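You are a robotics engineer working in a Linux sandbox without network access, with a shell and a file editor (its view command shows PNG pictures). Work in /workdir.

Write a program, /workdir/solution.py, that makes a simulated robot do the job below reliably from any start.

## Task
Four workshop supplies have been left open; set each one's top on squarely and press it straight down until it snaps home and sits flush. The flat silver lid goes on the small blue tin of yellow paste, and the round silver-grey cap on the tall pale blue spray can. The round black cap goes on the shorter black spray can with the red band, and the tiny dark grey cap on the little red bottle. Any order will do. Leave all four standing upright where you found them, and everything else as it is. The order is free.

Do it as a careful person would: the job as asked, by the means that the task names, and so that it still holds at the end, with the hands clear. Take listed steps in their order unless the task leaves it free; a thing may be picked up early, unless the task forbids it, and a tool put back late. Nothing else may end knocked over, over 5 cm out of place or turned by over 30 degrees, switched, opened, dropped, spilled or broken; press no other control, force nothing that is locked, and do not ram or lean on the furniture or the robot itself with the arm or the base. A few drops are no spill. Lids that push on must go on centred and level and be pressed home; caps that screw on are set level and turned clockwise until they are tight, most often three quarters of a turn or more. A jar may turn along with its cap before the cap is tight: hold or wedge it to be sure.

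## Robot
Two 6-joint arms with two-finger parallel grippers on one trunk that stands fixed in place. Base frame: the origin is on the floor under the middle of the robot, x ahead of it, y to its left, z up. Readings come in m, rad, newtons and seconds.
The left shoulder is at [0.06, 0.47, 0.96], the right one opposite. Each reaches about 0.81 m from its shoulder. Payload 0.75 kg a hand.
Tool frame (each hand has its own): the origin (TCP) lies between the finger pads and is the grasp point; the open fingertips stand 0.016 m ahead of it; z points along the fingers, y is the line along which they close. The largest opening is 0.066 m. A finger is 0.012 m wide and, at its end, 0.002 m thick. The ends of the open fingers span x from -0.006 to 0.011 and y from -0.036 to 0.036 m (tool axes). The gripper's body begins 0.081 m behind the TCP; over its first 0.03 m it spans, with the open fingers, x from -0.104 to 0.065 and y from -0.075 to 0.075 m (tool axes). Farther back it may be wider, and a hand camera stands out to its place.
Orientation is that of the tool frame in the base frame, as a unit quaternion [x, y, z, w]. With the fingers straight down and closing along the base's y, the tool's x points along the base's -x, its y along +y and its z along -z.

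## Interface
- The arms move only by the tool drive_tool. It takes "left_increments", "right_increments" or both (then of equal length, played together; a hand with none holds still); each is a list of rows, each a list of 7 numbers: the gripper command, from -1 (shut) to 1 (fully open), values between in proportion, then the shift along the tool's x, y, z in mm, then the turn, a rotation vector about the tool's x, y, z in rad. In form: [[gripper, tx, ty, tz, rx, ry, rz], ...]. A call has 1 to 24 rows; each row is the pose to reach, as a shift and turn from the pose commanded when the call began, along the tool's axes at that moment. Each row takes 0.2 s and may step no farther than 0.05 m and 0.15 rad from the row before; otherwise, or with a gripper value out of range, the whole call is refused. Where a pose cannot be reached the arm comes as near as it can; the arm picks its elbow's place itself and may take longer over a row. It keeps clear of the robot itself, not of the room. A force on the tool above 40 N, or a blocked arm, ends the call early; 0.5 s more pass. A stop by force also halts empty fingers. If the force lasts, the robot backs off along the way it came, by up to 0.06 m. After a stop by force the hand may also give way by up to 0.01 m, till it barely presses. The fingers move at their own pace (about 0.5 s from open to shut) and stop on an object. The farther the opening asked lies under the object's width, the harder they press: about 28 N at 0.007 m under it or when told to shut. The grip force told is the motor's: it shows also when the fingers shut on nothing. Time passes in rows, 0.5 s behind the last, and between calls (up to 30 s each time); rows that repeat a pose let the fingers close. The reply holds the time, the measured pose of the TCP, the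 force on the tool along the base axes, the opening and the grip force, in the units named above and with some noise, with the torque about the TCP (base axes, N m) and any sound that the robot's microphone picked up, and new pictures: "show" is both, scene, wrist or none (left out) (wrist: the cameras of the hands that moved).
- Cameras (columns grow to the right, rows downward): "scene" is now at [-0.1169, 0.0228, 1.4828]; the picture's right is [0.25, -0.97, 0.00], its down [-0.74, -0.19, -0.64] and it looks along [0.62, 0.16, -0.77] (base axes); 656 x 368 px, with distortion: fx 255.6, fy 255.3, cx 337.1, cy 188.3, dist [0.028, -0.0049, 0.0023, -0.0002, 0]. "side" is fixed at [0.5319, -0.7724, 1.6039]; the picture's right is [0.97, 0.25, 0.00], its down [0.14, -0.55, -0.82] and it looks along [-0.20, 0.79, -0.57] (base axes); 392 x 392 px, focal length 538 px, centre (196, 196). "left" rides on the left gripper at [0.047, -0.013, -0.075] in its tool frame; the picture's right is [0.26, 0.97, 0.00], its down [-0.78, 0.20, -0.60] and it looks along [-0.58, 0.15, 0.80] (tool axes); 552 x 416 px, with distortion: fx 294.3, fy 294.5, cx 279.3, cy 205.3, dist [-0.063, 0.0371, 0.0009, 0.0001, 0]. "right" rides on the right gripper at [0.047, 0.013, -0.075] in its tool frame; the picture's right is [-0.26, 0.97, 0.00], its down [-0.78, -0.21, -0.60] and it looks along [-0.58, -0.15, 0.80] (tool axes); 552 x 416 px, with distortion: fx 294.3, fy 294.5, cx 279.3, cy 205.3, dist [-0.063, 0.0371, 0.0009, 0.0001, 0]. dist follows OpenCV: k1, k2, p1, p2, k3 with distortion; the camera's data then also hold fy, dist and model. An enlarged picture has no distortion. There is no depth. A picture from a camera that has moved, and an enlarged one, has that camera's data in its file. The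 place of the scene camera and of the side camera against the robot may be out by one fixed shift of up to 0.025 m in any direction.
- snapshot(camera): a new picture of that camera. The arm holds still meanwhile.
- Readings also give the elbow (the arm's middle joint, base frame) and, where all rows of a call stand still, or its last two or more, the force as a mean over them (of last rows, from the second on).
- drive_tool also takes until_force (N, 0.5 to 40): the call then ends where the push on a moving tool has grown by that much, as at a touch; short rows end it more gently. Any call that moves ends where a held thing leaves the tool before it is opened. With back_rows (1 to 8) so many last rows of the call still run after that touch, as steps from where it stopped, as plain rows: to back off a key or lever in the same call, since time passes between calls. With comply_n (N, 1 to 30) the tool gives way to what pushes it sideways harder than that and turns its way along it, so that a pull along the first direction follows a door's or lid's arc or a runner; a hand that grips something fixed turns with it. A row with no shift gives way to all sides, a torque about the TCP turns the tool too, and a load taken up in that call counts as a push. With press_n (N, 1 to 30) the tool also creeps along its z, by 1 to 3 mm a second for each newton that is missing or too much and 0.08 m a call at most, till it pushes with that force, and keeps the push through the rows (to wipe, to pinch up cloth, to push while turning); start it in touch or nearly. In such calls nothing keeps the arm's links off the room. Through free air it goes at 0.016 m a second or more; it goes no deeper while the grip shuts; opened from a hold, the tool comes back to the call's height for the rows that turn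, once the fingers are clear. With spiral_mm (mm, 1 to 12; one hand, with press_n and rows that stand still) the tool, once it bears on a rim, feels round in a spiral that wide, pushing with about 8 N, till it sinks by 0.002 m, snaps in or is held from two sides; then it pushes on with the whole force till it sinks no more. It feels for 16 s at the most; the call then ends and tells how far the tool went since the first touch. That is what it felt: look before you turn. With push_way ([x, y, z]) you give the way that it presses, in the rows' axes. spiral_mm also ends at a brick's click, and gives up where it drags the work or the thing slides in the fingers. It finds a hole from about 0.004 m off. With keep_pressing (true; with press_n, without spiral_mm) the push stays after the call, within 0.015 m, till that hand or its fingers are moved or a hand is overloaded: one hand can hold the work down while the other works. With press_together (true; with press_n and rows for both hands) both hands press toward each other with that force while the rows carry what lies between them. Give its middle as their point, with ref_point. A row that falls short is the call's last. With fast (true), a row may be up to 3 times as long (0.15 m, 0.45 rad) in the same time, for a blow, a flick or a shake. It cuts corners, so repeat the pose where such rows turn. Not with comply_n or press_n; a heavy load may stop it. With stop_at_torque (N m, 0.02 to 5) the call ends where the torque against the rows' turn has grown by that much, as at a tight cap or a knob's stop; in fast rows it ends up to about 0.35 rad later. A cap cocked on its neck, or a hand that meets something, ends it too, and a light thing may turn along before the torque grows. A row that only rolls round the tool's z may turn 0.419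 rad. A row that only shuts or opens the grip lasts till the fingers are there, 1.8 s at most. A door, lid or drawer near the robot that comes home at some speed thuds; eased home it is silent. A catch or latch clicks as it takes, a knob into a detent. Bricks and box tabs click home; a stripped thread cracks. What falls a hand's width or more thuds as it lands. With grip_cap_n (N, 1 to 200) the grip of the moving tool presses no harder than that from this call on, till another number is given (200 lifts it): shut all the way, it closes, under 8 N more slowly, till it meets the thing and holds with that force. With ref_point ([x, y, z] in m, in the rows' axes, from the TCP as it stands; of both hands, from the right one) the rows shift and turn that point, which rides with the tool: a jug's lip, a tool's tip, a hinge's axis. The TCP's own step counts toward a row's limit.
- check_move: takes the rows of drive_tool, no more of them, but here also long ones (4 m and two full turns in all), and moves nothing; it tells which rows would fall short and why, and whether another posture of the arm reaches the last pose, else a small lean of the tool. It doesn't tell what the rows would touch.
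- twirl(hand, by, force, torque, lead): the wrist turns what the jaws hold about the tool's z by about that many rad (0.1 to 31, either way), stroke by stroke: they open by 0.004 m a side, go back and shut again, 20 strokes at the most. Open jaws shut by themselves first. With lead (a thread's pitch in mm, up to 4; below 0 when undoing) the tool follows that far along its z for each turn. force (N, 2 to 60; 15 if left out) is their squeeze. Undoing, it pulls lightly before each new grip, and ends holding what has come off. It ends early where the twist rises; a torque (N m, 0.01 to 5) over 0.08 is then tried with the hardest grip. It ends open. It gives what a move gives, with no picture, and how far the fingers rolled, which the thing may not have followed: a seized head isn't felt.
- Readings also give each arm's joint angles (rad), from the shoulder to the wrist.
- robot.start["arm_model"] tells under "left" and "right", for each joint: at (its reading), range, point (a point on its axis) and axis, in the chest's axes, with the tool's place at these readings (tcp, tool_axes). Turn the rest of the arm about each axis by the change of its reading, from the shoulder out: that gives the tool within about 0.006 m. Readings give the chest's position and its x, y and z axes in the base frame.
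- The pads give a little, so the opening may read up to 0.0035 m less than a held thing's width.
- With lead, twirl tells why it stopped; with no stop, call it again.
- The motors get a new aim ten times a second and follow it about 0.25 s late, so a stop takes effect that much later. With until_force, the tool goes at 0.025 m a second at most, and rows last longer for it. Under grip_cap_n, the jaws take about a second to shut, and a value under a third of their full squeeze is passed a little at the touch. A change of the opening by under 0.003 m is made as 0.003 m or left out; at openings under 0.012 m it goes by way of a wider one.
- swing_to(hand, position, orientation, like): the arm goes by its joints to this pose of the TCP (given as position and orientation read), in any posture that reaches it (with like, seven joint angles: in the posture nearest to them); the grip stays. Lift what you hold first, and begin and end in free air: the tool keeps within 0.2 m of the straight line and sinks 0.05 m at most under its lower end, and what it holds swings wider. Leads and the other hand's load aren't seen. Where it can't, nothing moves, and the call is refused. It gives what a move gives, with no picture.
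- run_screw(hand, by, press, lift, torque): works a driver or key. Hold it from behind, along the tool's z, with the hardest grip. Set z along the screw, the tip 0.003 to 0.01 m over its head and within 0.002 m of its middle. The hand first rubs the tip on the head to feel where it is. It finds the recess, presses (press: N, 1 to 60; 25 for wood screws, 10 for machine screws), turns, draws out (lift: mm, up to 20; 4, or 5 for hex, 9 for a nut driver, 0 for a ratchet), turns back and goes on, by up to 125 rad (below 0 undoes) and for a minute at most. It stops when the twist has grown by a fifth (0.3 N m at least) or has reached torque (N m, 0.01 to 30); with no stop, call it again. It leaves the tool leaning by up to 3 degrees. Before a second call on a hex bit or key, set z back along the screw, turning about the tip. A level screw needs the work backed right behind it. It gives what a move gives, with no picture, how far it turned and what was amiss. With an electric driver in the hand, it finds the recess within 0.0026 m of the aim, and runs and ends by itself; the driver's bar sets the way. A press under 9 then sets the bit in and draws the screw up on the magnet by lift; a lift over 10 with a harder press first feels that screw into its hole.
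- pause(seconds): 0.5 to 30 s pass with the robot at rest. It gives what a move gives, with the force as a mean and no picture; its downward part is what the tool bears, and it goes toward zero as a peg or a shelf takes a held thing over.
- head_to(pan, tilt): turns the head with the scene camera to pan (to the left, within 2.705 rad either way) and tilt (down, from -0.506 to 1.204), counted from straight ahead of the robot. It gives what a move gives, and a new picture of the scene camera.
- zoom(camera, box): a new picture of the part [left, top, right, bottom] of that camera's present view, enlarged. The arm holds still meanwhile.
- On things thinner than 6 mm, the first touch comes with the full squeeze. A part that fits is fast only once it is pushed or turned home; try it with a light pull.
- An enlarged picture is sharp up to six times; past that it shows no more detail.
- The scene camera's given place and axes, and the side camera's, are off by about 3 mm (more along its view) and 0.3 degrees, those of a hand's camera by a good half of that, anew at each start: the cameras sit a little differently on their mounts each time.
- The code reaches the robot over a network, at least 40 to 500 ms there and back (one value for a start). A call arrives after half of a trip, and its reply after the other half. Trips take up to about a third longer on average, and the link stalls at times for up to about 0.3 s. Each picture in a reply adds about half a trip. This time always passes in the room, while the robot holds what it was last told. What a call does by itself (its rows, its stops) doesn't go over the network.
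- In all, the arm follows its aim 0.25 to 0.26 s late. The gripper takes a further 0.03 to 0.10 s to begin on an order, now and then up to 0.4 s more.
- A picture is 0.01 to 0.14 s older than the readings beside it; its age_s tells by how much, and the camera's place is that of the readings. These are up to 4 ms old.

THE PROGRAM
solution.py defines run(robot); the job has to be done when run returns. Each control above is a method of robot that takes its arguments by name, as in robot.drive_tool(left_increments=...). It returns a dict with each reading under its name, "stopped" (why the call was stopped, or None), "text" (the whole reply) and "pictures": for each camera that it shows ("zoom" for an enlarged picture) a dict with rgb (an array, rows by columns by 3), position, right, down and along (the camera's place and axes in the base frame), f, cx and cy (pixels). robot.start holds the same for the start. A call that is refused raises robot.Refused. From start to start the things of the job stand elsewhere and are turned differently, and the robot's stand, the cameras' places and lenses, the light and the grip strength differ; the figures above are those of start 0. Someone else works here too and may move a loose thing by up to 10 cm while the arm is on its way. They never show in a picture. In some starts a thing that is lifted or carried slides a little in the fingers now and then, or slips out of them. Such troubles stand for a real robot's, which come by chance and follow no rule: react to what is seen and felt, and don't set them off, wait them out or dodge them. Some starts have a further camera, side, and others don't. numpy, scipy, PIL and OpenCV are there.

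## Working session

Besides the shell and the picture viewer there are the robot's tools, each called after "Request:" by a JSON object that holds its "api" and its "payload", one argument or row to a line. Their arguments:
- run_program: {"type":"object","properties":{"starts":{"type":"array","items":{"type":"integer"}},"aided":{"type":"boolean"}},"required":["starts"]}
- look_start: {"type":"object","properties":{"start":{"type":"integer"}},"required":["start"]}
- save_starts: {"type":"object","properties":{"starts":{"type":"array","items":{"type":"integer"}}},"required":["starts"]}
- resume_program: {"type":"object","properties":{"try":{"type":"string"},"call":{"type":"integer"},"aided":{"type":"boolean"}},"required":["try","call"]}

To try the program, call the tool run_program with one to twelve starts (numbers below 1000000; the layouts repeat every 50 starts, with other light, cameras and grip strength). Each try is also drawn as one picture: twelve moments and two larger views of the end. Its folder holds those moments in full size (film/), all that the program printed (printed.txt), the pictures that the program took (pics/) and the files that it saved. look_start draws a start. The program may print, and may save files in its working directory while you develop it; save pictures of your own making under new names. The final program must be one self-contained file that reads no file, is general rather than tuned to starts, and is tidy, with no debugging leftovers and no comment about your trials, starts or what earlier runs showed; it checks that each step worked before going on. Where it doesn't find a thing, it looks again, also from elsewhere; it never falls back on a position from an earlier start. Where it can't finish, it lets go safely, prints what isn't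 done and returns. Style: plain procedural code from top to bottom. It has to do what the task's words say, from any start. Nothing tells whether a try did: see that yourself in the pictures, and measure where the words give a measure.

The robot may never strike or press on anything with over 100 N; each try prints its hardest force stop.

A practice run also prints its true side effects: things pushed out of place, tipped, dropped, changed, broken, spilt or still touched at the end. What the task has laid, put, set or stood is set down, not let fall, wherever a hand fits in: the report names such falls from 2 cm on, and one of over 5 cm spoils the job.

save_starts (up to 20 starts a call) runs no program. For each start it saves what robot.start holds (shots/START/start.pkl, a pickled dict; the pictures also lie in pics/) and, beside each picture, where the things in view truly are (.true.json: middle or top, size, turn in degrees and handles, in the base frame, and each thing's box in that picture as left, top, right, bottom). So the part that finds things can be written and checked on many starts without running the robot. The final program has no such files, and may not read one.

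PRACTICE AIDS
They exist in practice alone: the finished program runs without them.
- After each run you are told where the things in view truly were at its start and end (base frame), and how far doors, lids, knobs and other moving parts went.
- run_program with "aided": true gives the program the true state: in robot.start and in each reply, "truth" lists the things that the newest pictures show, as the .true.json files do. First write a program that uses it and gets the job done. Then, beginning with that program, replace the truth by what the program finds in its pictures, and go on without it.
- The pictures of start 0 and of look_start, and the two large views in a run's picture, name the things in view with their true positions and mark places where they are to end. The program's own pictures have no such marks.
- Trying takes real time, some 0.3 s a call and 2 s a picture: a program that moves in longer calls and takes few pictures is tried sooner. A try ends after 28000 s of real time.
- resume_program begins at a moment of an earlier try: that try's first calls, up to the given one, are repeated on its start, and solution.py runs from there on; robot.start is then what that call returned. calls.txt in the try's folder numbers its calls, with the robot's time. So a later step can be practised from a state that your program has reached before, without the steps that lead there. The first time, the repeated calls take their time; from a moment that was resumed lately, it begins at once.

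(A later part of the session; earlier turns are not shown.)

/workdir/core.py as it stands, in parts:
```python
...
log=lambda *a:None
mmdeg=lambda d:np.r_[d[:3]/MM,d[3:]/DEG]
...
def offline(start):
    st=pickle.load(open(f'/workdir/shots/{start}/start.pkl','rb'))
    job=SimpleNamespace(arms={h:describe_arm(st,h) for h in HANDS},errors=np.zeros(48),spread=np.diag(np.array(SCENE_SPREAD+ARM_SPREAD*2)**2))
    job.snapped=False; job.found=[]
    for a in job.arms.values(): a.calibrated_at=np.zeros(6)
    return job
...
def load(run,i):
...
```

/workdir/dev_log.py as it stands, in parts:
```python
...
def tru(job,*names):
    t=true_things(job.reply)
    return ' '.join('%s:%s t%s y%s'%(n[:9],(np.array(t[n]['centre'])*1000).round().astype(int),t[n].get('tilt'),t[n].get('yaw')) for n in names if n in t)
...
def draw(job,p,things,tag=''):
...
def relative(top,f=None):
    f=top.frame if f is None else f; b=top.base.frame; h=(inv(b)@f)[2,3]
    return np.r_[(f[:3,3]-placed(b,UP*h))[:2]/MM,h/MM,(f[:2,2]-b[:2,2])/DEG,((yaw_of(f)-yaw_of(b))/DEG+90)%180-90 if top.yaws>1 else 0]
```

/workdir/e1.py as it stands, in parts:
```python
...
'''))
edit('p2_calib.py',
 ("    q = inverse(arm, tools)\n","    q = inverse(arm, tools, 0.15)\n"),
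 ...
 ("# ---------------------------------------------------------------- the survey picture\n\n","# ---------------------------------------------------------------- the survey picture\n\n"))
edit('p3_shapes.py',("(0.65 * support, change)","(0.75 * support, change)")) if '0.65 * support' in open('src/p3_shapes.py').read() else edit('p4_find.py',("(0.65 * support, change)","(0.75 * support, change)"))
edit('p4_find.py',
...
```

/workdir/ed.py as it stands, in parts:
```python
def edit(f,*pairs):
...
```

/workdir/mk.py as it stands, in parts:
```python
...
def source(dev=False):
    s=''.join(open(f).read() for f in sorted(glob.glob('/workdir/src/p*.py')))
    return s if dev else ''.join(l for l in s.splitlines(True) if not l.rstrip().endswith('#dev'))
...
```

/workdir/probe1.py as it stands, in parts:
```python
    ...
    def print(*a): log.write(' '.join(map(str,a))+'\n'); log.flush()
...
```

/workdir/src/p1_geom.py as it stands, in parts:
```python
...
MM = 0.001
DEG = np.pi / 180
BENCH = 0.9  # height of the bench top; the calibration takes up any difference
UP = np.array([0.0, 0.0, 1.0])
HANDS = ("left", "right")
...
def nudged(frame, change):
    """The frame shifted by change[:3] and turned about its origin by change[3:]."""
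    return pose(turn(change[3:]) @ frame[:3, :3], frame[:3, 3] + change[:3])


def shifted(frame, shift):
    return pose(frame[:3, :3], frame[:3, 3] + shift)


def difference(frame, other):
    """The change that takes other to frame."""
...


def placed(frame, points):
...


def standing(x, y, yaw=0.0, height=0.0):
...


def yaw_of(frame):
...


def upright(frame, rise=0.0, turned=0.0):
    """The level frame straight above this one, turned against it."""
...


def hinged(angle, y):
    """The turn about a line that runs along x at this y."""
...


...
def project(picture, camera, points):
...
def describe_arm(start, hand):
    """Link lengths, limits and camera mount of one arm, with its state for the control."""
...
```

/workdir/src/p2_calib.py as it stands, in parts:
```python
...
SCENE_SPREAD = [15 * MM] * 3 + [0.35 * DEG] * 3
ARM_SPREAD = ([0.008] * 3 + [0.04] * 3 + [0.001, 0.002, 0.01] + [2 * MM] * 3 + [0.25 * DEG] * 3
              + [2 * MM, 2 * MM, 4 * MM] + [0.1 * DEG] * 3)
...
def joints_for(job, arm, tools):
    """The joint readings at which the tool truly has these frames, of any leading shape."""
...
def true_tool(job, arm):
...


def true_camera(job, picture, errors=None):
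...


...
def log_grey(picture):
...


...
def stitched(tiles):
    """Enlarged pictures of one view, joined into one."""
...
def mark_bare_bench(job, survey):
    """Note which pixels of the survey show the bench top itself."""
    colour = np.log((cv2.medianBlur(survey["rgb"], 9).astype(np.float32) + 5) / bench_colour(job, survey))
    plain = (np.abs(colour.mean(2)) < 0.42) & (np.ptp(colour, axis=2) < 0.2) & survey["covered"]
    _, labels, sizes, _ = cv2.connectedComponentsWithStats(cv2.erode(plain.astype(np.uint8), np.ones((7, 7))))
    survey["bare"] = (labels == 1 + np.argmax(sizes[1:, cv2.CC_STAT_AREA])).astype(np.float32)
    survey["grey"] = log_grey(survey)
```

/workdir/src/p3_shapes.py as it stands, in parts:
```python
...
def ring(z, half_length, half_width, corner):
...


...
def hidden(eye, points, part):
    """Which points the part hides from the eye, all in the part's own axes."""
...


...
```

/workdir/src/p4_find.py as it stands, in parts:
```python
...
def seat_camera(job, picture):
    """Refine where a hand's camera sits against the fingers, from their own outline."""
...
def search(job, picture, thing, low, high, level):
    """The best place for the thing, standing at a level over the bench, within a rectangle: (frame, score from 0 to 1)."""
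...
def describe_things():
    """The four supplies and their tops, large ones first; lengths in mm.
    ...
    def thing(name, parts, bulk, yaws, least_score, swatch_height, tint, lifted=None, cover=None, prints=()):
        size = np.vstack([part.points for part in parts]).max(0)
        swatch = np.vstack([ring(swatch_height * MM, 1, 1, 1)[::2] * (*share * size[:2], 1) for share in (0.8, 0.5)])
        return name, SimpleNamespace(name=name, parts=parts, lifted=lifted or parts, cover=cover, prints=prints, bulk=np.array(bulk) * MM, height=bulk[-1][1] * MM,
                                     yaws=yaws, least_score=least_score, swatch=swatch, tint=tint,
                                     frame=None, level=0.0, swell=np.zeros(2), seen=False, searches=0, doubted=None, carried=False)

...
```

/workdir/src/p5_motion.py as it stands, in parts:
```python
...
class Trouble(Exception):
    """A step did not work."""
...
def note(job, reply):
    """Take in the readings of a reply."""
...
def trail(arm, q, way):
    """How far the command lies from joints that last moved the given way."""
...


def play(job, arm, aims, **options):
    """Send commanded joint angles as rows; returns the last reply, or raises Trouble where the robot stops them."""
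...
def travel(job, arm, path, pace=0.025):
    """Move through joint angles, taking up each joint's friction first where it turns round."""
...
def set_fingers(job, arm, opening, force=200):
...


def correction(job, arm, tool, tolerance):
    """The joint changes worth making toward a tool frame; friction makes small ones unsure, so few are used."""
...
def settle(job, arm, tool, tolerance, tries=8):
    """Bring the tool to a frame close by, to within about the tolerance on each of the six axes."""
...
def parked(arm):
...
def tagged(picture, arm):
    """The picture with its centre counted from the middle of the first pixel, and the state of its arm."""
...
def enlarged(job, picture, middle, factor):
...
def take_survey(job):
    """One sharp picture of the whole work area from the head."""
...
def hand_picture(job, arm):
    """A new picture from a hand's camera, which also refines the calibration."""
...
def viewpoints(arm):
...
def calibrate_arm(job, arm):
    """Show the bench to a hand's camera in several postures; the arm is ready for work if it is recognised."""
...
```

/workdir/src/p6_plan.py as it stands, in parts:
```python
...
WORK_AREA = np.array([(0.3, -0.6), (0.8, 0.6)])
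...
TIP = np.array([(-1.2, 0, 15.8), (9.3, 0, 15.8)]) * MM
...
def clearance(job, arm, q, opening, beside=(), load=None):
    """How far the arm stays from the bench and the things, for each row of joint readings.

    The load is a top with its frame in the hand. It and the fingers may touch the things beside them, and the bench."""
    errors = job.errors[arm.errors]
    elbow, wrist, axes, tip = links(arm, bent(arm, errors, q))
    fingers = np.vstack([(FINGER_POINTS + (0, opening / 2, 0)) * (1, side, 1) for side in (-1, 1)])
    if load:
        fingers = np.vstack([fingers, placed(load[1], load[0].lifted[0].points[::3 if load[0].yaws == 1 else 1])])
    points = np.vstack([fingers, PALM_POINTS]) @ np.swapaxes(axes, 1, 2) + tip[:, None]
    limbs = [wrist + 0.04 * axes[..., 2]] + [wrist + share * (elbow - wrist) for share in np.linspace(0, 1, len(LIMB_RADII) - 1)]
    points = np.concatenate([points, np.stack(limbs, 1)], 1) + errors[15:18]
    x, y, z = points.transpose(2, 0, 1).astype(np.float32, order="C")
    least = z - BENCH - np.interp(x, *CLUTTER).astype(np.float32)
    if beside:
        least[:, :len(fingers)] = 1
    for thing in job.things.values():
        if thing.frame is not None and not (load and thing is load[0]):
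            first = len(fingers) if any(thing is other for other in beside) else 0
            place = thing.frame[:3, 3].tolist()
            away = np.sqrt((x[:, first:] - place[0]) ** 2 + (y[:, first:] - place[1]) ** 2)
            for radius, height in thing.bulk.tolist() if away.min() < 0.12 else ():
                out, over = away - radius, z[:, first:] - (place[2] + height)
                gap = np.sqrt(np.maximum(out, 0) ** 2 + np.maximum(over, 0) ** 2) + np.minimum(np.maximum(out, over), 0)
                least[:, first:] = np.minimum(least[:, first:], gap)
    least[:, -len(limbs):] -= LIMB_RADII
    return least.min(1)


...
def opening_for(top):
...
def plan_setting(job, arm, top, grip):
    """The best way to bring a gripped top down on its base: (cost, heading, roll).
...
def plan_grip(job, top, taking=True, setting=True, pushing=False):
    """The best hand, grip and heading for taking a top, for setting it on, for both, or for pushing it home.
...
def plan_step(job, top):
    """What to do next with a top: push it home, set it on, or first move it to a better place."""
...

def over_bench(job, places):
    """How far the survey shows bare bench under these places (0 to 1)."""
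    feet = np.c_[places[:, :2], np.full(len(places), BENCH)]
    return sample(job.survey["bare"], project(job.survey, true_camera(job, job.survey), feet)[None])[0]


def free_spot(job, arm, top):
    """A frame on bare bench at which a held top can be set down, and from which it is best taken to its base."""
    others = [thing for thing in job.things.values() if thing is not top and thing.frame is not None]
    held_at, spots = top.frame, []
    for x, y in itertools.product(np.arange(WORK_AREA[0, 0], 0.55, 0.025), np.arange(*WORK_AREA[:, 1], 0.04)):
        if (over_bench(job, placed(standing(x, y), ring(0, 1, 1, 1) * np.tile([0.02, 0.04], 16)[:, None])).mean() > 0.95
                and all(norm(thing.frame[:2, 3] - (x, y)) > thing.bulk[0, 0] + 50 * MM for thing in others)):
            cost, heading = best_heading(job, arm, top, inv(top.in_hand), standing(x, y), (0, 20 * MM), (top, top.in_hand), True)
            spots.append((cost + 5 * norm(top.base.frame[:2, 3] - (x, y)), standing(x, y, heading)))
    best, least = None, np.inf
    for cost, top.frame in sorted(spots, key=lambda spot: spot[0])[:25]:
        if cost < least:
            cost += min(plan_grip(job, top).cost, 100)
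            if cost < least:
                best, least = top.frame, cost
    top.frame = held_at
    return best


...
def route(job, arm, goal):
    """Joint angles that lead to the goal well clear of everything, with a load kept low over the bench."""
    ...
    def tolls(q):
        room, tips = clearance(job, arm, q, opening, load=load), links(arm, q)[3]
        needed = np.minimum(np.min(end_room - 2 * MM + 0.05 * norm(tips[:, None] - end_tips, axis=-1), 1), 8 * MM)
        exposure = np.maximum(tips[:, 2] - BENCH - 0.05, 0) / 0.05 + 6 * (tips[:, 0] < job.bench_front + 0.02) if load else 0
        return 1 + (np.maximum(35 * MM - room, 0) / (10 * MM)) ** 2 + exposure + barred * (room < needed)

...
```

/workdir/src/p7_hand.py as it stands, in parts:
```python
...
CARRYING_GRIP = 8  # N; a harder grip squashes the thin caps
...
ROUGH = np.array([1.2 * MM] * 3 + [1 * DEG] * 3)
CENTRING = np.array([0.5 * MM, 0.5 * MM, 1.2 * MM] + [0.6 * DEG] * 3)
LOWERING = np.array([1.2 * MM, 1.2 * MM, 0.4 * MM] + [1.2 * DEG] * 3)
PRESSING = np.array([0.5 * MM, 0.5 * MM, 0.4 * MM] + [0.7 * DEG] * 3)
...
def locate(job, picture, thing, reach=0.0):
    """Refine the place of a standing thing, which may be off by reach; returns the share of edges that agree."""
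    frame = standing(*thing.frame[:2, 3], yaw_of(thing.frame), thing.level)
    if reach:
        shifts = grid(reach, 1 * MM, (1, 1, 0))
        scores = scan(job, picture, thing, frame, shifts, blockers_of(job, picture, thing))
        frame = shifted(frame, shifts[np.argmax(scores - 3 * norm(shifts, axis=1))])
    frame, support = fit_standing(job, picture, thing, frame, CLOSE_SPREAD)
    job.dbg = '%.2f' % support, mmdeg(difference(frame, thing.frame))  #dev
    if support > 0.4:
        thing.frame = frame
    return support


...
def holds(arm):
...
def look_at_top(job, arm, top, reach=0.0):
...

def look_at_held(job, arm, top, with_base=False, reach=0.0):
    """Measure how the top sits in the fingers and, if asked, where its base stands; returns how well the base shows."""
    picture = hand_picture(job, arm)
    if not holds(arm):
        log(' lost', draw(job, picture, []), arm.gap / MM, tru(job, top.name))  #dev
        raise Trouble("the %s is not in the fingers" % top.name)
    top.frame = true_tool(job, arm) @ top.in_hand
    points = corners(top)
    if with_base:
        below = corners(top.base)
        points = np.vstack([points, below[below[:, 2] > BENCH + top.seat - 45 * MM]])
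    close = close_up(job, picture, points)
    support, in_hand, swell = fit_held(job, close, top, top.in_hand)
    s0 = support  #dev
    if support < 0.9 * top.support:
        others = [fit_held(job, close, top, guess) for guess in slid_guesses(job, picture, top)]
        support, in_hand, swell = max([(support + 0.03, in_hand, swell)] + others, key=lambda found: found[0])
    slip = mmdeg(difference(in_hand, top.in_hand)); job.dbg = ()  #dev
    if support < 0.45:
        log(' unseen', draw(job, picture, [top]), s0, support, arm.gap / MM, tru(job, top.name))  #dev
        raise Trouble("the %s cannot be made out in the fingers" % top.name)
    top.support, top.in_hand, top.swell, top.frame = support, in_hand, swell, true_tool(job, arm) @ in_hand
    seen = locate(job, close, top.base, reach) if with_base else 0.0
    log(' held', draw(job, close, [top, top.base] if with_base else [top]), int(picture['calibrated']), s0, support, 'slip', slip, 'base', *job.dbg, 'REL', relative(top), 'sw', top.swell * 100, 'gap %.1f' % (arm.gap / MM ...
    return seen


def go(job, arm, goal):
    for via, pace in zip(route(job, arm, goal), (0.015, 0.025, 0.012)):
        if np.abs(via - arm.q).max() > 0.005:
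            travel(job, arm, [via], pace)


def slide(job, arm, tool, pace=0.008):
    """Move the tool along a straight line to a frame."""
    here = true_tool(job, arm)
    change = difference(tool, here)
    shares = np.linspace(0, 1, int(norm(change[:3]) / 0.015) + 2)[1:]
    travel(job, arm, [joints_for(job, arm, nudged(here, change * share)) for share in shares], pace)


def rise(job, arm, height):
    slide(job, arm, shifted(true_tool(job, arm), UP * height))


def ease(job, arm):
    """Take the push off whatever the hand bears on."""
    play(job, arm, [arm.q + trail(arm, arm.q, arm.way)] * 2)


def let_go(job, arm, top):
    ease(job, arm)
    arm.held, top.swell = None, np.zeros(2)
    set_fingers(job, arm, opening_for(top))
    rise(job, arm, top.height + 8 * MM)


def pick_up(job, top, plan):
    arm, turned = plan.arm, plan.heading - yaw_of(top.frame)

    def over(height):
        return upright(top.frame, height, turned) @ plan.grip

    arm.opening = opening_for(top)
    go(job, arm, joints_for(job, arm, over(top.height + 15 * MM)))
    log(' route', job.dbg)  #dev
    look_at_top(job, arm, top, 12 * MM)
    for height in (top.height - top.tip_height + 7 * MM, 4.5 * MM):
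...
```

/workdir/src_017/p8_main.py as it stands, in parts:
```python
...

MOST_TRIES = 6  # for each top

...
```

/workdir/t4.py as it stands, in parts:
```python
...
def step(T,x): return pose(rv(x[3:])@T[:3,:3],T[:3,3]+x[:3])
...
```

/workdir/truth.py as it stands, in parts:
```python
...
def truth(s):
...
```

```bash
cd /workdir && python - <<'EOF'
from ed import edit
edit('p2_calib.py',
 ('''    survey["grey"] = log_grey(survey)''','''    survey["bench"] = cv2.fillConvexPoly(0 * survey["bare"], cv2.convexHull(cv2.findNonZero(survey["bare"])), 1.0)
    survey["grey"] = log_grey(survey)'''),
 ('"""Note which pixels of the survey show the bench top itself."""','"""Note which pixels of the survey show bare bench, and how far the bench extends."""'))
edit('p4_find.py',
 ('''        return name, SimpleNamespace(name=name, parts=parts, lifted=lifted or parts, cover=cover, prints=prints, bulk=np.array(bulk) * MM, height=bulk[-1][1] * MM,
                                     yaws=yaws, least_score=least_score, swatch=swatch, tint=tint,
                                     frame=None, level=0.0, swell=np.zeros(2), seen=False, searches=0, doubted=None, carried=False)''',
  '''        skin = np.linspace(*(cover or lifted or parts)[0].edges.transpose(1, 0, 2), 5).reshape(-1, 3)
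        return name, SimpleNamespace(
            name=name, parts=parts, lifted=lifted or parts, cover=cover, prints=prints, skin=skin[::len(skin) // 60 | 1],
            bulk=np.array(bulk) * MM, height=bulk[-1][1] * MM, yaws=yaws, least_score=least_score, swatch=swatch, tint=tint,
            frame=None, level=0.0, swell=np.zeros(2), seen=False, searches=0, doubted=None, carried=False)'''))
edit('p6_plan.py',
 ("load[0].lifted[0].points[::3 if load[0].yaws == 1 else 1]","load[0].skin"),
 ('''def over_bench(job, places):
    """How far the survey shows bare bench under these places (0 to 1)."""''','''def lies_over(job, places, region):
    """How far the region of the survey, "bench" or "bare", lies under these places (0 to 1)."""'''),
 ('job.survey["bare"], project(job.survey, true_camera(job, job.survey), feet)','job.survey[region], project(job.survey, true_camera(job, job.survey), feet)'),
 ("(over_bench(job, placed(standing(x, y), ring(0, 1, 1, 1) * np.tile([0.02, 0.04], 16)[:, None])).mean()",'(lies_over(job, placed(standing(x, y), ring(0, 1, 1, 1) * np.tile([0.02, 0.04], 16)[:, None]), "bare").mean()'),
 ('''        exposure = np.maximum(tips[:, 2] - BENCH - 0.05, 0) / 0.05 + 6 * (tips[:, 0] < job.bench_front + 0.02) if load else 0
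        return 1 + (np.maximum(35 * MM - room, 0) / (10 * MM)) ** 2 + exposure + barred * (room < needed)''',
  '''        exposure = np.maximum(tips[:, 2] - BENCH - 0.04, 0) / 0.04 + 8 * (1 - lies_over(job, tips - (0.015, 0, 0), "bench"))
        return 1 + (np.maximum(35 * MM - room, 0) / (10 * MM)) ** 2 + exposure * bool(load) + barred * (room < needed)'''))
edit('p7_hand.py',
 (("def go(job",None),'''def go(job, arm, goal):
    """Travel to a posture by a clear route, slowly at both of its ends."""
    vias = route(job, arm, goal)
    for k, via in enumerate(vias):
        if np.abs(via - arm.q).max() > 0.005:
            travel(job, arm, [via], 0.015 if k in (0, len(vias) - 1) else 0.025)


def slide(job, arm, tool, pace=0.008):
    """Move the tool along a straight line to a frame."""
    here = true_tool(job, arm)
    change = difference(tool, here)
    shares = np.linspace(0, 1, int(norm(change[:3]) / 0.015) + 2)[1:]
    travel(job, arm, [joints_for(job, arm, nudged(here, change * share)) for share in shares], pace)


def rise(job, arm, height):
    slide(job, arm, shifted(true_tool(job, arm), UP * height))


def lowest_tip(tool, gap):
    return min(placed(tool, TIP + (0, side * gap / 2, 0))[:, 2].min() for side in (-1, 1))


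def ease(job, arm):
    """Take the push off whatever the hand bears on."""
    play(job, arm, [arm.q + trail(arm, arm.q, arm.way)] * 2)


def let_go(job, arm, top):
    ease(job, arm)
    arm.held, top.swell = None, np.zeros(2)
    set_fingers(job, arm, opening_for(top))
    rise(job, arm, top.height + 8 * MM)


def pick_up(job, top, plan):
    arm, turned = plan.arm, plan.heading - yaw_of(top.frame)

    def over(height):
        return upright(top.frame, height, turned) @ plan.grip

    arm.opening = opening_for(top)
    go(job, arm, joints_for(job, arm, over(top.height + 15 * MM)))
    log(' route', job.dbg)  #dev
    look_at_top(job, arm, top, 12 * MM)
    for height in (top.height - top.tip_height + 7 * MM, 4.5 * MM):
        slide(job, arm, over(height), 0.006)
        settle(job, arm, over(height), CENTRING)
        look_at_top(job, arm, top)
    settle(job, arm, over(2 * MM), CENTRING, 3)
    settle(job, arm, over(0), LOWERING, 3)
    log(' off', mmdeg(difference(true_tool(job, arm), over(0))), 'F', arm.force)  #dev
    set_fingers(job, arm, 0, CARRYING_GRIP if top.height > 6 * MM else 200)
    top.in_hand = inv(true_tool(job, arm)) @ upright(top.frame, 0, turned)
    top.in_hand[1, 3] = inv(plan.grip)[1, 3]
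    arm.held, top.support, top.carried, top.pushed = top, 0.75, True, False
    look_at_held(job, arm, top)
    rise(job, arm, top.base.height + top.hover - top.level if top.level else 20 * MM)
    top.level = 0.0
    look_at_held(job, arm, top)


def lower_to(job, arm, top, spot):
    """Bring a held top straight down on the bench at a frame and leave it there."""
    tool = spot @ inv(top.in_hand)
    for height in (8 * MM, 1 * MM):
        slide(job, arm, shifted(tool, UP * (height + max(BENCH + 1 * MM - lowest_tip(tool, arm.gap), 0))), 0.005)
    top.frame, top.level = spot, 0.0
    let_go(job, arm, top)


def put_down(job, arm, top):
    spot = free_spot(job, arm, top)
    if spot is None:
        raise Trouble("there is no room to set the %s down" % top.name)
    go(job, arm, joints_for(job, arm, shifted(spot, UP * 20 * MM) @ inv(top.in_hand)))
    log(' route', job.dbg, 'spot', spot[:3, 3] / MM, yaw_of(spot) / DEG)  #dev
    look_at_held(job, arm, top)
    lower_to(job, arm, top, spot)


def height_in(job, arm, over):
    """The height for which over(height) is where the tool stands."""
    return true_tool(job, arm)[2, 3] - over(0)[2, 3]


def press(job, arm, top, over):
    """Push straight down in small steps, keeping the top centred and level, until it snaps home or will not."""
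    for _ in range(30):
        height = height_in(job, arm, over)
        log('   step', relative(top, true_tool(job, arm) @ top.in_hand), 'F', arm.force, 'lead', (arm.aim - arm.q) / MM, 'gap %.1f' % (arm.gap / MM))  #dev
        if (top.done or height < top.seat - 5 * MM or arm.force[2] > 30
                or lowest_tip(true_tool(job, arm), arm.gap) < BENCH + top.shoulder + 0.5 * MM):
            break
        travel(job, arm, [arm.q + correction(job, arm, over(height - 1.5 * MM), PRESSING)], 0.003)


def check_base(job, arm, top):
    """Make sure that the base still stands under the held top, by the hand's camera or else by the head's.

    A base that neither shows is trusted where it has been found afresh at the same place, or is low and wholly hidden."""
    base = top.base
    expected, support = base.frame[:3, 3], look_at_held(job, arm, top, 4 * MM)
    if support < 0.65 and (support or base.height > 20 * MM):
        seen = find(job, take_survey(job), base)
        log(' head', job.found[-1], base.frame[:3, 3] / MM)  #dev
        if norm(base.frame[:3, 3] - expected) > 8 * MM:
            raise Trouble("the %s has been moved" % base.name)
        if not seen and (base.doubted is None or norm(base.doubted - expected) > 8 * MM):
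            base.doubted = expected
            raise Trouble("the %s does not show" % base.name)


def put_on(job, arm, top):
    base = top.base
    cost, heading, roll = plan_setting(job, arm, top, inv(top.in_hand))
    log(' setting c%.1f h%.0f r%.0f' % (cost, heading / DEG, roll / DEG))  #dev
    turned = heading - yaw_of(base.frame)

    def over(height):
        return upright(base.frame, height, turned) @ hinged(roll, -np.sign(roll) * top.width / 2) @ inv(top.in_hand)

    go(job, arm, joints_for(job, arm, over(base.height + top.hover + 6 * MM)))
    log(' route', job.dbg)  #dev
    check_base(job, arm, top)
    for height in np.linspace(base.height + top.hover, top.seat + 7 * MM, 3):
        settle(job, arm, over(height_in(job, arm, over) - 1 * MM), ROUGH, 2)
        slide(job, arm, over(height), 0.005)
        settle(job, arm, over(height), CENTRING)
        look_at_held(job, arm, top, 2 * MM)
    if roll:
        settle(job, arm, over(top.seat + 2.5 * MM), CENTRING)
        log(' lay', relative(top, true_tool(job, arm) @ top.in_hand))  #dev
    for again in () if roll else (False, True):
        if again:
            ease(job, arm)
            slide(job, arm, over(top.seat + 8 * MM), 0.005)
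        set_fingers(job, arm, 0)
        look_at_held(job, arm, top, 3 * MM)
        settle(job, arm, over(top.seat + 6 * MM), CENTRING)
        press(job, arm, top, over)
        if top.done:
            break
    if not top.done and height_in(job, arm, over) < top.seat - 5 * MM and top.soft:
        raise Trouble("nothing bears the %s" % top.name)
    top.level, top.frame = top.seat, upright(base.frame, top.seat)
    let_go(job, arm, top)
    log(' end', draw(job, hand_picture(job, arm), [top, base]), top.done, tru(job, top.name, base.name))  #dev


def push_home(job, top, plan):
    """Press a top that lies loose on its base with the shut fingertips, if it lies centred."""
    arm, turned = plan.arm, plan.heading - yaw_of(top.base.frame)

    def over(height):
        return upright(top.base.frame, height, turned) @ plan.grip

    arm.opening, top.pushed = opening_for(top), True
    go(job, arm, joints_for(job, arm, over(top.seat + 25 * MM)))
    look_at_top(job, arm, top, 8 * MM)
    log(' lies', relative(top))  #dev
    if norm(top.frame[:2, 3] - top.base.frame[:2, 3]) > 3 * MM and np.isfinite(plan_step(job, top).cost):
        raise Trouble("the %s lies off centre" % top.name)
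    top.in_hand = inv(plan.grip)  #dev
    set_fingers(job, arm, 0)
    slide(job, arm, over(top.seat + 7 * MM), 0.005)
    settle(job, arm, over(top.seat + 7 * MM), CENTRING)
    press(job, arm, top, over)
    ease(job, arm)
    rise(job, arm, 25 * MM)
    log(' pushed', draw(job, hand_picture(job, arm), [top, top.base]), top.done, tru(job, top.name, top.base.name))  #dev
'''),
 ('''def look_at_held(job, arm, top, with_base=False, reach=0.0):
    """Measure how the top sits in the fingers and, if asked, where its base stands; returns how well the base shows."""''',
  '''def look_at_held(job, arm, top, reach=0.0):
    """Measure how the top sits in the fingers and, given a reach, where its base stands; returns how well the base shows."""'''),
 ("if with_base:","if reach:"),("if with_base else","if reach else"))
edit('p8_main.py',(("MOST_TRIES",None),'''MOST_TRIES = 7  # steps spent on each top


def find(job, picture, thing):
    """Look for a thing where it was, all over the bench and, once it has been carried, on its base; True if it shows."""
    places = [(*WORK_AREA, 0.0, 0.0)]
    if thing.frame is not None:
        places.append((thing.frame[:2, 3] - 5 * MM, thing.frame[:2, 3] + 5 * MM, thing.level, 0.03))
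    if thing.carried:
        reach = (110 if thing.done else 18) * MM
        places.append((thing.base.frame[:2, 3] - reach, thing.base.frame[:2, 3] + reach, thing.seat, 0.0))
    best, most = None, 0.0
    for low, high, level, favour in places:
        frame, score = search(job, picture, thing, low, high, level)
        unmoved = score and thing.frame is not None and norm(frame[:3, 3] - thing.frame[:3, 3]) < 4 * MM
        job.found.append('%s%s:%.2f' % (thing.name[:3] + thing.name[-2:] if favour == level == 0 else '', '^' * (level > 0), score))  #dev
        if score > thing.least_score * (0.7 if unmoved else 1) and score + favour + 0.1 * bool(level) > most:
            best, most = (frame, level), score + favour + 0.1 * bool(level)
    if best:
        thing.frame, thing.level = best
    if best and thing.carried:
        thing.done &= thing.level > 0
        if thing.done:
            thing.base.frame = standing(*thing.frame[:2, 3], yaw_of(thing.frame if thing.yaws > 1 else thing.base.frame))
    job.found.append('|' if best else '!|')  #dev
    return best is not None


def find_things(job):
    """Bring the places of all things up to date; for what the head does not see, the hands look from all sides."""
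    picture, held = take_survey(job), [arm.held for arm in job.arms.values() if arm.held]
    job.found = []  #dev
    for thing in sorted(job.things.values(), key=lambda thing: not thing.carried):
        covered = any(top.base is thing and top.level for top in job.tops)
        thing.seen = covered or any(thing is top for top in held) or find(job, picture, thing)
    log('FOUND', draw(job, picture, [t for t in job.things.values() if t.frame is not None]), *job.found)  #dev
    sought = [thing for top in job.tops if not top.done for thing in (top, top.base) if not thing.seen and thing.searches < 2]
    for arm in job.arms.values():
        for q in viewpoints(arm) if arm.ready and not held else ():
            if not all(thing.seen for thing in sought):
                go(job, arm, q)
                picture = hand_picture(job, arm)
                picture = stitched([enlarged(job, picture, corner, 1.9) for corner in itertools.product((0, 1e4), repeat=2)])
                job.found = []  #dev
                for thing in sought:
                    thing.seen = thing.seen or find(job, picture, thing)
                log('SOUGHT', draw(job, picture, [t for t in job.things.values() if t.frame is not None]), *job.found)  #dev
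        park(job, arm)
    for thing in sought:
        thing.searches += not (thing.seen or held)


def park(job, arm):
    if not arm.held and np.abs(arm.q - parked(arm)).max() > 0.1:
        go(job, arm, parked(arm))


def finish_carrying(job, arm, setting):
    """Set the held top on its base if that is wanted and can be done, else put it down."""
    top = arm.held
    if setting and top.base.seen and np.isfinite(plan_setting(job, arm, top, inv(top.in_hand))[0]):
        put_on(job, arm, top)
    else:
        put_down(job, arm, top)


def work_on(job):
    """Take the next step of the job; False if there is none left that can be taken."""
    for arm in job.arms.values():
        if arm.held:
            arm.held.tries += 1
            look_at_held(job, arm, arm.held)
            finish_carrying(job, arm, arm.held.tries < MOST_TRIES and arm.held.failures < 3)
            return True
    best = None
    for top in job.tops:
        if top.seen and top.base.seen and not top.done and top.tries < MOST_TRIES and (best is None or best[1].cost > 15):
            plan = plan_step(job, top)
            if plan.cost < (best[1].cost if best else np.inf):
                best = top, plan
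    if best is None:
        return False
    job.top, plan = best
    log('==', job.top.name, 'push' if plan.pushing else 'set' if plan.setting else 'move', plan.text, 't %.0f' % job.reply["time_s"])  #dev
    job.top.tries += 1
    if plan.pushing:
        push_home(job, job.top, plan)
    else:
        pick_up(job, job.top, plan)
        finish_carrying(job, plan.arm, plan.setting)
    return True


def recover(job, arm):
    """After a trouble: open the hand unless it carries its top, and rise clear."""
    top = arm.held
    if top and (top.done or not holds(arm)):
        top.level = top.seat * top.done
        let_go(job, arm, top)
    elif top:
        rise(job, arm, np.clip(BENCH + top.base.height + top.hover - (true_tool(job, arm) @ top.in_hand)[2, 3], 5 * MM, 35 * MM))
    elif true_tool(job, arm)[2, 3] < BENCH + 0.23:
        rise(job, arm, 35 * MM)


def leave(job, arm):
    """Put down what the hand still holds, straight below if there is no better place, and park."""
    if arm.held:
        attempt(job, put_down, arm, arm.held)
    if arm.held:
        frame = true_tool(job, arm) @ arm.held.in_hand
        lower_to(job, arm, arm.held, standing(*frame[:2, 3], yaw_of(frame)))
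    park(job, arm)


def attempt(job, step, *arguments):
    """Take a step; if it goes wrong, say so, free the hands and return None."""
    try:
        return step(job, *arguments)
    except (Trouble, job.robot.Refused) as trouble:
        print("Trouble:", trouble)
        log('TROUBLE', trouble, job.reply["time_s"], [a.gap for a in job.arms.values()])  #dev
    if job.top:
        job.top.failures += 1
    for arm in job.arms.values():
        try:
            recover(job, arm)
        except (Trouble, job.robot.Refused) as trouble:
            print("Trouble:", trouble)
    return None


def prepare(job):
    """Park the arms, survey the bench and calibrate the cameras and the arms against it."""
    for arm in job.arms.values():
        travel(job, arm, [parked(arm)])
    job.survey = take_survey(job)
    mark_bare_bench(job, job.survey)
    for arm in job.arms.values():
        calibrate_arm(job, arm)
    return any(arm.ready for arm in job.arms.values())


def run(robot):
    things = describe_things()
    job = SimpleNamespace(robot=robot, arms={hand: describe_arm(robot.start, hand) for hand in HANDS}, things=things,
                          tops=[things[name] for name in ("lid", "tiny cap", "black cap", "silver cap")], top=None,
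                          errors=np.zeros(48), spread=np.diag(np.square(SCENE_SPREAD + 2 * ARM_SPREAD)),
                          random=np.random.default_rng(0))
    note(job, robot.start)
    for arm in job.arms.values():
        arm.aim = arm.q
        seat_camera(job, tagged(robot.start["pictures"][arm.name], arm))
    if attempt(job, prepare) or attempt(job, prepare):
        for _ in range(len(job.tops) * (MOST_TRIES + 1)):
            attempt(job, find_things)
            if attempt(job, work_on) is False:
                break
            for arm in job.arms.values():
                attempt(job, park, arm)
        for arm in job.arms.values():
            attempt(job, leave, arm)
    for top in job.tops:
        print("The %s is %s the %s." % (top.name, "fast on" if top.done else "NOT fast on", top.base.name))
    log('END', [top.done for top in job.tops], job.reply["time_s"], time.process_time())  #dev
'''))
EOF
cat > t18.py <<'EOF'
import mk
from core import *
exec(compile(mk.source(True),'core_src','exec'))
from truth import truth
import multiprocessing as mp
cv2.setNumThreads(1)
def scene(s):
    job=offline(s); job.things=describe_things(); tr=truth(s); job.random=np.random.default_rng(0)
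    j5,job.survey,_=load('017_start4',1); job.errors[:6]=j5.errors[:6]; job.survey['covered']=np.ones(job.survey['rgb'].shape[:2],bool); mark_bare_bench(job,job.survey)
    job.survey['bare']=job.survey['bench']
    for n,th in job.things.items(): th.frame=standing(*tr[n][:2],tr[n][2]*DEG)
    for a in job.arms.values(): a.ready=True; a.q=parked(a); a.gap=.066
    return job
def one(s):
    job=scene(s); o='%2d'%s; t=time.time()
    for n in ('lid','tiny cap','black cap','silver cap'):
        top=job.things[n]; p=plan_step(job,top)
        if not np.isfinite(p.cost): o+=' | NONE'; continue
        o+=' |'+p.text
        if not p.setting:
            top.in_hand=inv(p.grip); top.frame=free_spot(job,p.arm,top); top.tries=1; p=plan_step(job,top); o+=' M(%3.0f %3.0f %3.0f)'%(*top.frame[:2,3]/MM,yaw_of(top.frame)/DEG)+p.text
        r=plan_setting(job,p.arm,top,p.grip)[2]
        if r: o+=' ROLL%.0f'%(r/DEG)
        top.frame=shifted(top.base.frame,UP*top.seat); top.level=top.seat
        p=plan_step(job,top); o+=' %3.1f'%(p.cost) if p.pushing else ' NONE'
    return o+' %.1f'%(time.time()-t)
if __name__=='__main__':
    for o in mp.Pool(4).map(one,[int(a) for a in sys.argv[1:]] or range(30)): print(o)
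EOF
nproc; OMP_NUM_THREADS=1 OPENBLAS_NUM_THREADS=1 python t18.py
```

```text
2
 0 |r  0 p 39 r  0 h  90 c 0.6 0.0 |l  0 p 15 r  0 h -30 c 0.0 0.0 |l  0 p 30 r  0 h -40 c 0.0 0.0 |l  0 p 54 r  0 h  30 c 0.4 0.5 1.3
 1 |r  0 p 18 r  0 h  90 c 0.0 0.0 |l  0 p 15 r  0 h -25 c 0.0 0.0 |l  0 p 48 r  0 h  30 c 0.3 0.3 |l  0 p 48 r  0 h  20 c 0.3 0.4 1.3
 2 |r  0 p 33 r  0 h  90 c 0.5 0.0 |l  0 p 15 r  0 h -10 c 3.0 1.7 |l  0 p 30 r  0 h -25 c 0.0 0.0 |l  0 p 42 r  0 h  50 c 0.1 0.2 2.0
 3 |r  0 p 27 r  0 h  90 c 0.1 0.1 |l  0 p 18 r  0 h  25 c 0.0 0.0 |l  0 p 45 r  0 h  -5 c 0.2 0.3 |r  0 p 51 r  0 h -45 c 0.3 0.4 1.4
 4 |r  0 p 15 r  0 h -90 c 0.0 0.0 |l  0 p 15 r  0 h -35 c 0.0 0.0 |l  0 p 54 r  0 h-120 c 0.4 0.5 |r  0 p 57 r  0 h -20 c 0.7 0.7 1.6
 5 |l-24 p 33 r  0 h -90 c 4.6 M(400 -80 -25)r  0 p 33 r  0 h -25 c 1.8 0.0 |l  0 p 15 r  0 h -20 c 0.0 0.0 |l  0 p 33 r  0 h  70 c 0.0 0.0 |r  0 p 45 r  0 h  50 c 0.2 0.3 5.7
 6 |r  0 p 15 r  0 h  90 c 0.0 0.0 |l  0 p 18 r  0 h-110 c 0.1 0.0 |l  0 p 30 r  0 h  60 c 0.0 0.0 |l  0 p 51 r  0 h  25 c 0.3 0.4 1.2
 7 |r  0 p 27 r  0 h  90 c 0.8 0.0 |l  0 p 33 r  0 h -45 c 0.2 0.2 |r  0 p 30 r  0 h  50 c 0.0 M(500 -40  45)r  0 p 60 r  0 h -15 c 4.4 1.7 |r  0 p 48 r  0 h -45 c 0.2 0.3 16.4
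 8 |r  0 p 21 r  0 h  90 c 0.1 0.0 |l  0 p 15 r  0 h -20 c 0.0 0.0 |l  0 p 39 r  0 h-160 c 0.1 0.1 |l  0 p 57 r  0 h  40 c 0.6 0.7 1.4
 9 |r  0 p 24 r  0 h -90 c 7.5 0.6 |l  0 p 18 r  0 h -40 c 0.0 0.0 |l  0 p 36 r  0 h  25 c 0.1 0.1 |r  0 p 30 r  0 h  50 c 0.0 0.0 2.5
10 |l  0 p 21 r  0 h -90 c 0.3 0.0 |l  0 p 15 r  0 h -60 c 0.0 0.0 |l  0 p 30 r  0 h 100 c 0.0 0.0 |l  0 p 48 r  0 h  15 c 0.3 0.3 1.2
11 |r  0 p 45 r  0 h  90 c 1.4 0.0 |l  0 p 15 r  0 h -40 c 0.0 0.0 |l  0 p 42 r  0 h  30 c 0.1 0.2 |l  0 p 60 r  0 h-110 c 1.4 1.0 1.6
12 |r  0 p 15 r  0 h -90 c 0.0 0.0 |l  0 p 15 r  0 h -45 c 0.0 0.0 |l  0 p 42 r  0 h-125 c 0.1 0.2 |r  0 p 45 r  0 h -40 c 0.2 0.3 1.5
13 |r  0 p 15 r  0 h -90 c 0.0 0.0 |l  0 p 15 r  0 h -35 c 0.0 0.0 |l  0 p 48 r  0 h  30 c 0.2 0.3 |r  0 p 57 r  0 h -20 c 1.0 0.8 1.4
14 |r  0 p 27 r  0 h  90 c 0.1 0.1 |l  0 p 15 r  0 h -35 c 0.0 0.0 |l  0 p 54 r  0 h-125 c 0.4 0.5 |r  0 p 57 r  0 h -15 c 0.8 0.7 1.5
15 |r  0 p  9 r  0 h  90 c 0.0 0.0 |l  0 p 30 r  0 h  50 c 0.2 0.0 |l  0 p 30 r  0 h  60 c 0.0 0.0 |l  0 p 60 r  0 h  30 c 1.2 0.9 1.5
16 |r  0 p 12 r  0 h  90 c 0.0 0.0 |l  0 p 15 r  0 h  15 c 0.0 0.0 |l  0 p 30 r  0 h 100 c 0.0 0.0 |l  0 p 54 r  0 h  35 c 0.4 0.5 1.3
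17 |r  0 p 42 r  0 h  90 c 3.5 ROLL-7 0.1 |l  0 p 18 r  0 h -35 c 0.0 0.0 |l  0 p 48 r  0 h  25 c 0.3 0.3 |r  0 p 60 r  0 h -20 c 2.1 1.1 2.8
18 |r  0 p 27 r  0 h  90 c 0.9 0.0 |l  0 p 36 r  0 h-160 c 0.4 0.4 |l  0 p 42 r  0 h-125 c 0.1 0.2 |l  0 p 60 r  0 h  30 c 1.2 0.9 1.7
19 |r  0 p 15 r  0 h -90 c 0.0 0.0 |l  0 p 18 r  0 h -40 c 0.0 0.0 |l  0 p 48 r  0 h  30 c 0.2 0.3 |r  0 p 57 r  0 h -30 c 0.5 0.6 1.5
20 |r-12 p 45 r  0 h  90 c 4.1 0.6 |l  0 p 15 r  0 h -40 c 0.0 0.0 |l  0 p 57 r  0 h-115 c 0.6 0.7 |l  0 p 33 r  0 h -45 c 0.0 M(550  40 -40)r  0 p 69 r  0 h  15 c 3.6 1.7 13.2
21 |r  0 p 27 r  0 h  90 c 0.1 0.0 |l  0 p 15 r  0 h -25 c 0.0 0.0 |l  0 p 30 r  0 h -40 c 0.0 0.0 |l  0 p 36 r  0 h  40 c 0.0 0.1 0.5
22 |r  0 p 21 r  0 h  90 c 3.8 ROLL-11 0.0 |l  0 p 15 r  0 h -35 c 0.0 0.0 |l  0 p 42 r  0 h  35 c 0.1 0.2 |r  0 p 63 r  0 h 115 c 2.3 1.1 2.9
23 |r  0 p 15 r  0 h -90 c 0.0 0.0 |l  0 p 15 r  0 h -50 c 0.0 0.0 |r  0 p 51 r  0 h -25 c 2.9 1.4 |r  0 p 33 r  0 h -55 c 0.0 0.1 2.0
24 |r  0 p 18 r  0 h  90 c 0.0 0.0 |l  0 p 42 r  0 h-120 c 0.5 0.4 |l  0 p 51 r  0 h-105 c 0.3 0.4 |l  0 p 36 r  0 h -40 c 0.0 M(500   0 -45)r  0 p 69 r  0 h 100 c 3.2 1.5 10.8
25 |r  0 p 21 r  0 h  90 c 0.0 0.0 |l  0 p 15 r  0 h -30 c 0.0 0.0 |l  0 p 39 r  0 h-130 c 0.1 0.1 |l  0 p 30 r  0 h -50 c 0.0 M(550  80 -55)l  0 p 69 r  0 h  20 c 3.0 1.4 7.1
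26 |r  0 p 21 r  0 h -90 c 0.1 0.0 |l  0 p 15 r  0 h -40 c 0.0 0.0 |l  0 p 33 r  0 h -50 c 0.0 0.0 |r  0 p 51 r  0 h -25 c 0.3 0.4 1.3
27 |r  0 p 21 r  0 h  90 c 0.0 0.0 |l  0 p 15 r  0 h -35 c 0.0 0.0 |l  0 p 39 r  0 h  25 c 0.1 0.1 |l  0 p 57 r  0 h  -5 c 0.8 0.8 1.2
28 |r  0 p 33 r  0 h -90 c 1.6 0.0 |l  0 p 27 r  0 h -90 c 0.3 0.0 |l  0 p 39 r  0 h   5 c 0.2 0.1 |r  0 p 57 r  0 h -40 c 1.1 0.9 1.2
29 |r  0 p 18 r  0 h  90 c 0.1 0.0 |l  0 p 24 r  0 h -80 c 0.1 0.0 |l  0 p 39 r  0 h -35 c 0.1 0.1 |r  0 p 45 r  0 h -50 c 0.2 0.3 1.1
```

```bash
cd /workdir && cat > t35.py <<'EOF'
from t18 import *
job=scene(5); s=job.survey; mark_bare_bench(job,s)
im=s['rgb'][:,:,::-1].copy(); im[s['bench']==0]//=3; im[...,2][(s['bare']>0)]=160
for x in (.35,.4,.45,.5):
    for y in np.arange(-.6,.61,.1):
        u,v=project(s,true_camera(job,s),np.array([x,y,BENCH])); cv2.circle(im,(int(u),int(v)),5,(0,255,255),-1)
cv2.imwrite('v/a.png',cv2.resize(im,None,fx=.45,fy=.45,interpolation=cv2.INTER_AREA))
for s,n in ((7,'black cap'),(20,'silver cap'),(24,'silver cap'),(25,'silver cap'),(9,'lid'),(20,'lid'),(17,'lid'),(5,'lid')):
    job=scene(s); top=job.things[n]
    print(s,n,*[getattr(p,'text',None) for p in (plan_grip(job,top),plan_grip(job,top,taking=False),plan_grip(job,top,setting=False))],sep=' | ')
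EOF
python t35.py
```

```text
7 | black cap | r  0 p 60 r  0 h -15 c 4.4 | r  0 p 72 r  0 h   0 c 2.5 | r  0 p 30 r  0 h  50 c 0.0
20 | silver cap | r  0 p 69 r  0 h  -5 c 3.5 | r  0 p 72 r  0 h   0 c 1.6 | l  0 p 33 r  0 h -45 c 0.0
24 | silver cap | r  0 p 69 r  0 h   0 c 3.2 | r  0 p 72 r  0 h   0 c 1.5 | l  0 p 36 r  0 h -40 c 0.0
25 | silver cap | l  0 p 69 r  0 h  15 c 3.0 | l  0 p 69 r  0 h   0 c 1.4 | l  0 p 30 r  0 h -50 c 0.0
9 | lid | r  0 p 24 r  0 h -90 c 7.5 | r 12 p 27 r  0 h   0 c 6.1 | r  0 p 27 r  0 h -90 c 0.4
20 | lid | r-12 p 45 r  0 h  90 c 4.1 | r-12 p 45 r  0 h   0 c 4.0 | r  0 p 15 r  0 h  90 c 0.0
17 | lid | r  0 p 42 r  0 h  90 c 3.5 | r  0 p 42 r  0 h   0 c 3.4 | r  0 p 15 r  0 h  90 c 0.0
5 | lid | None | r  0 p 30 r  0 h   0 c 1.6 | l-24 p 33 r  0 h -90 c 4.6
```

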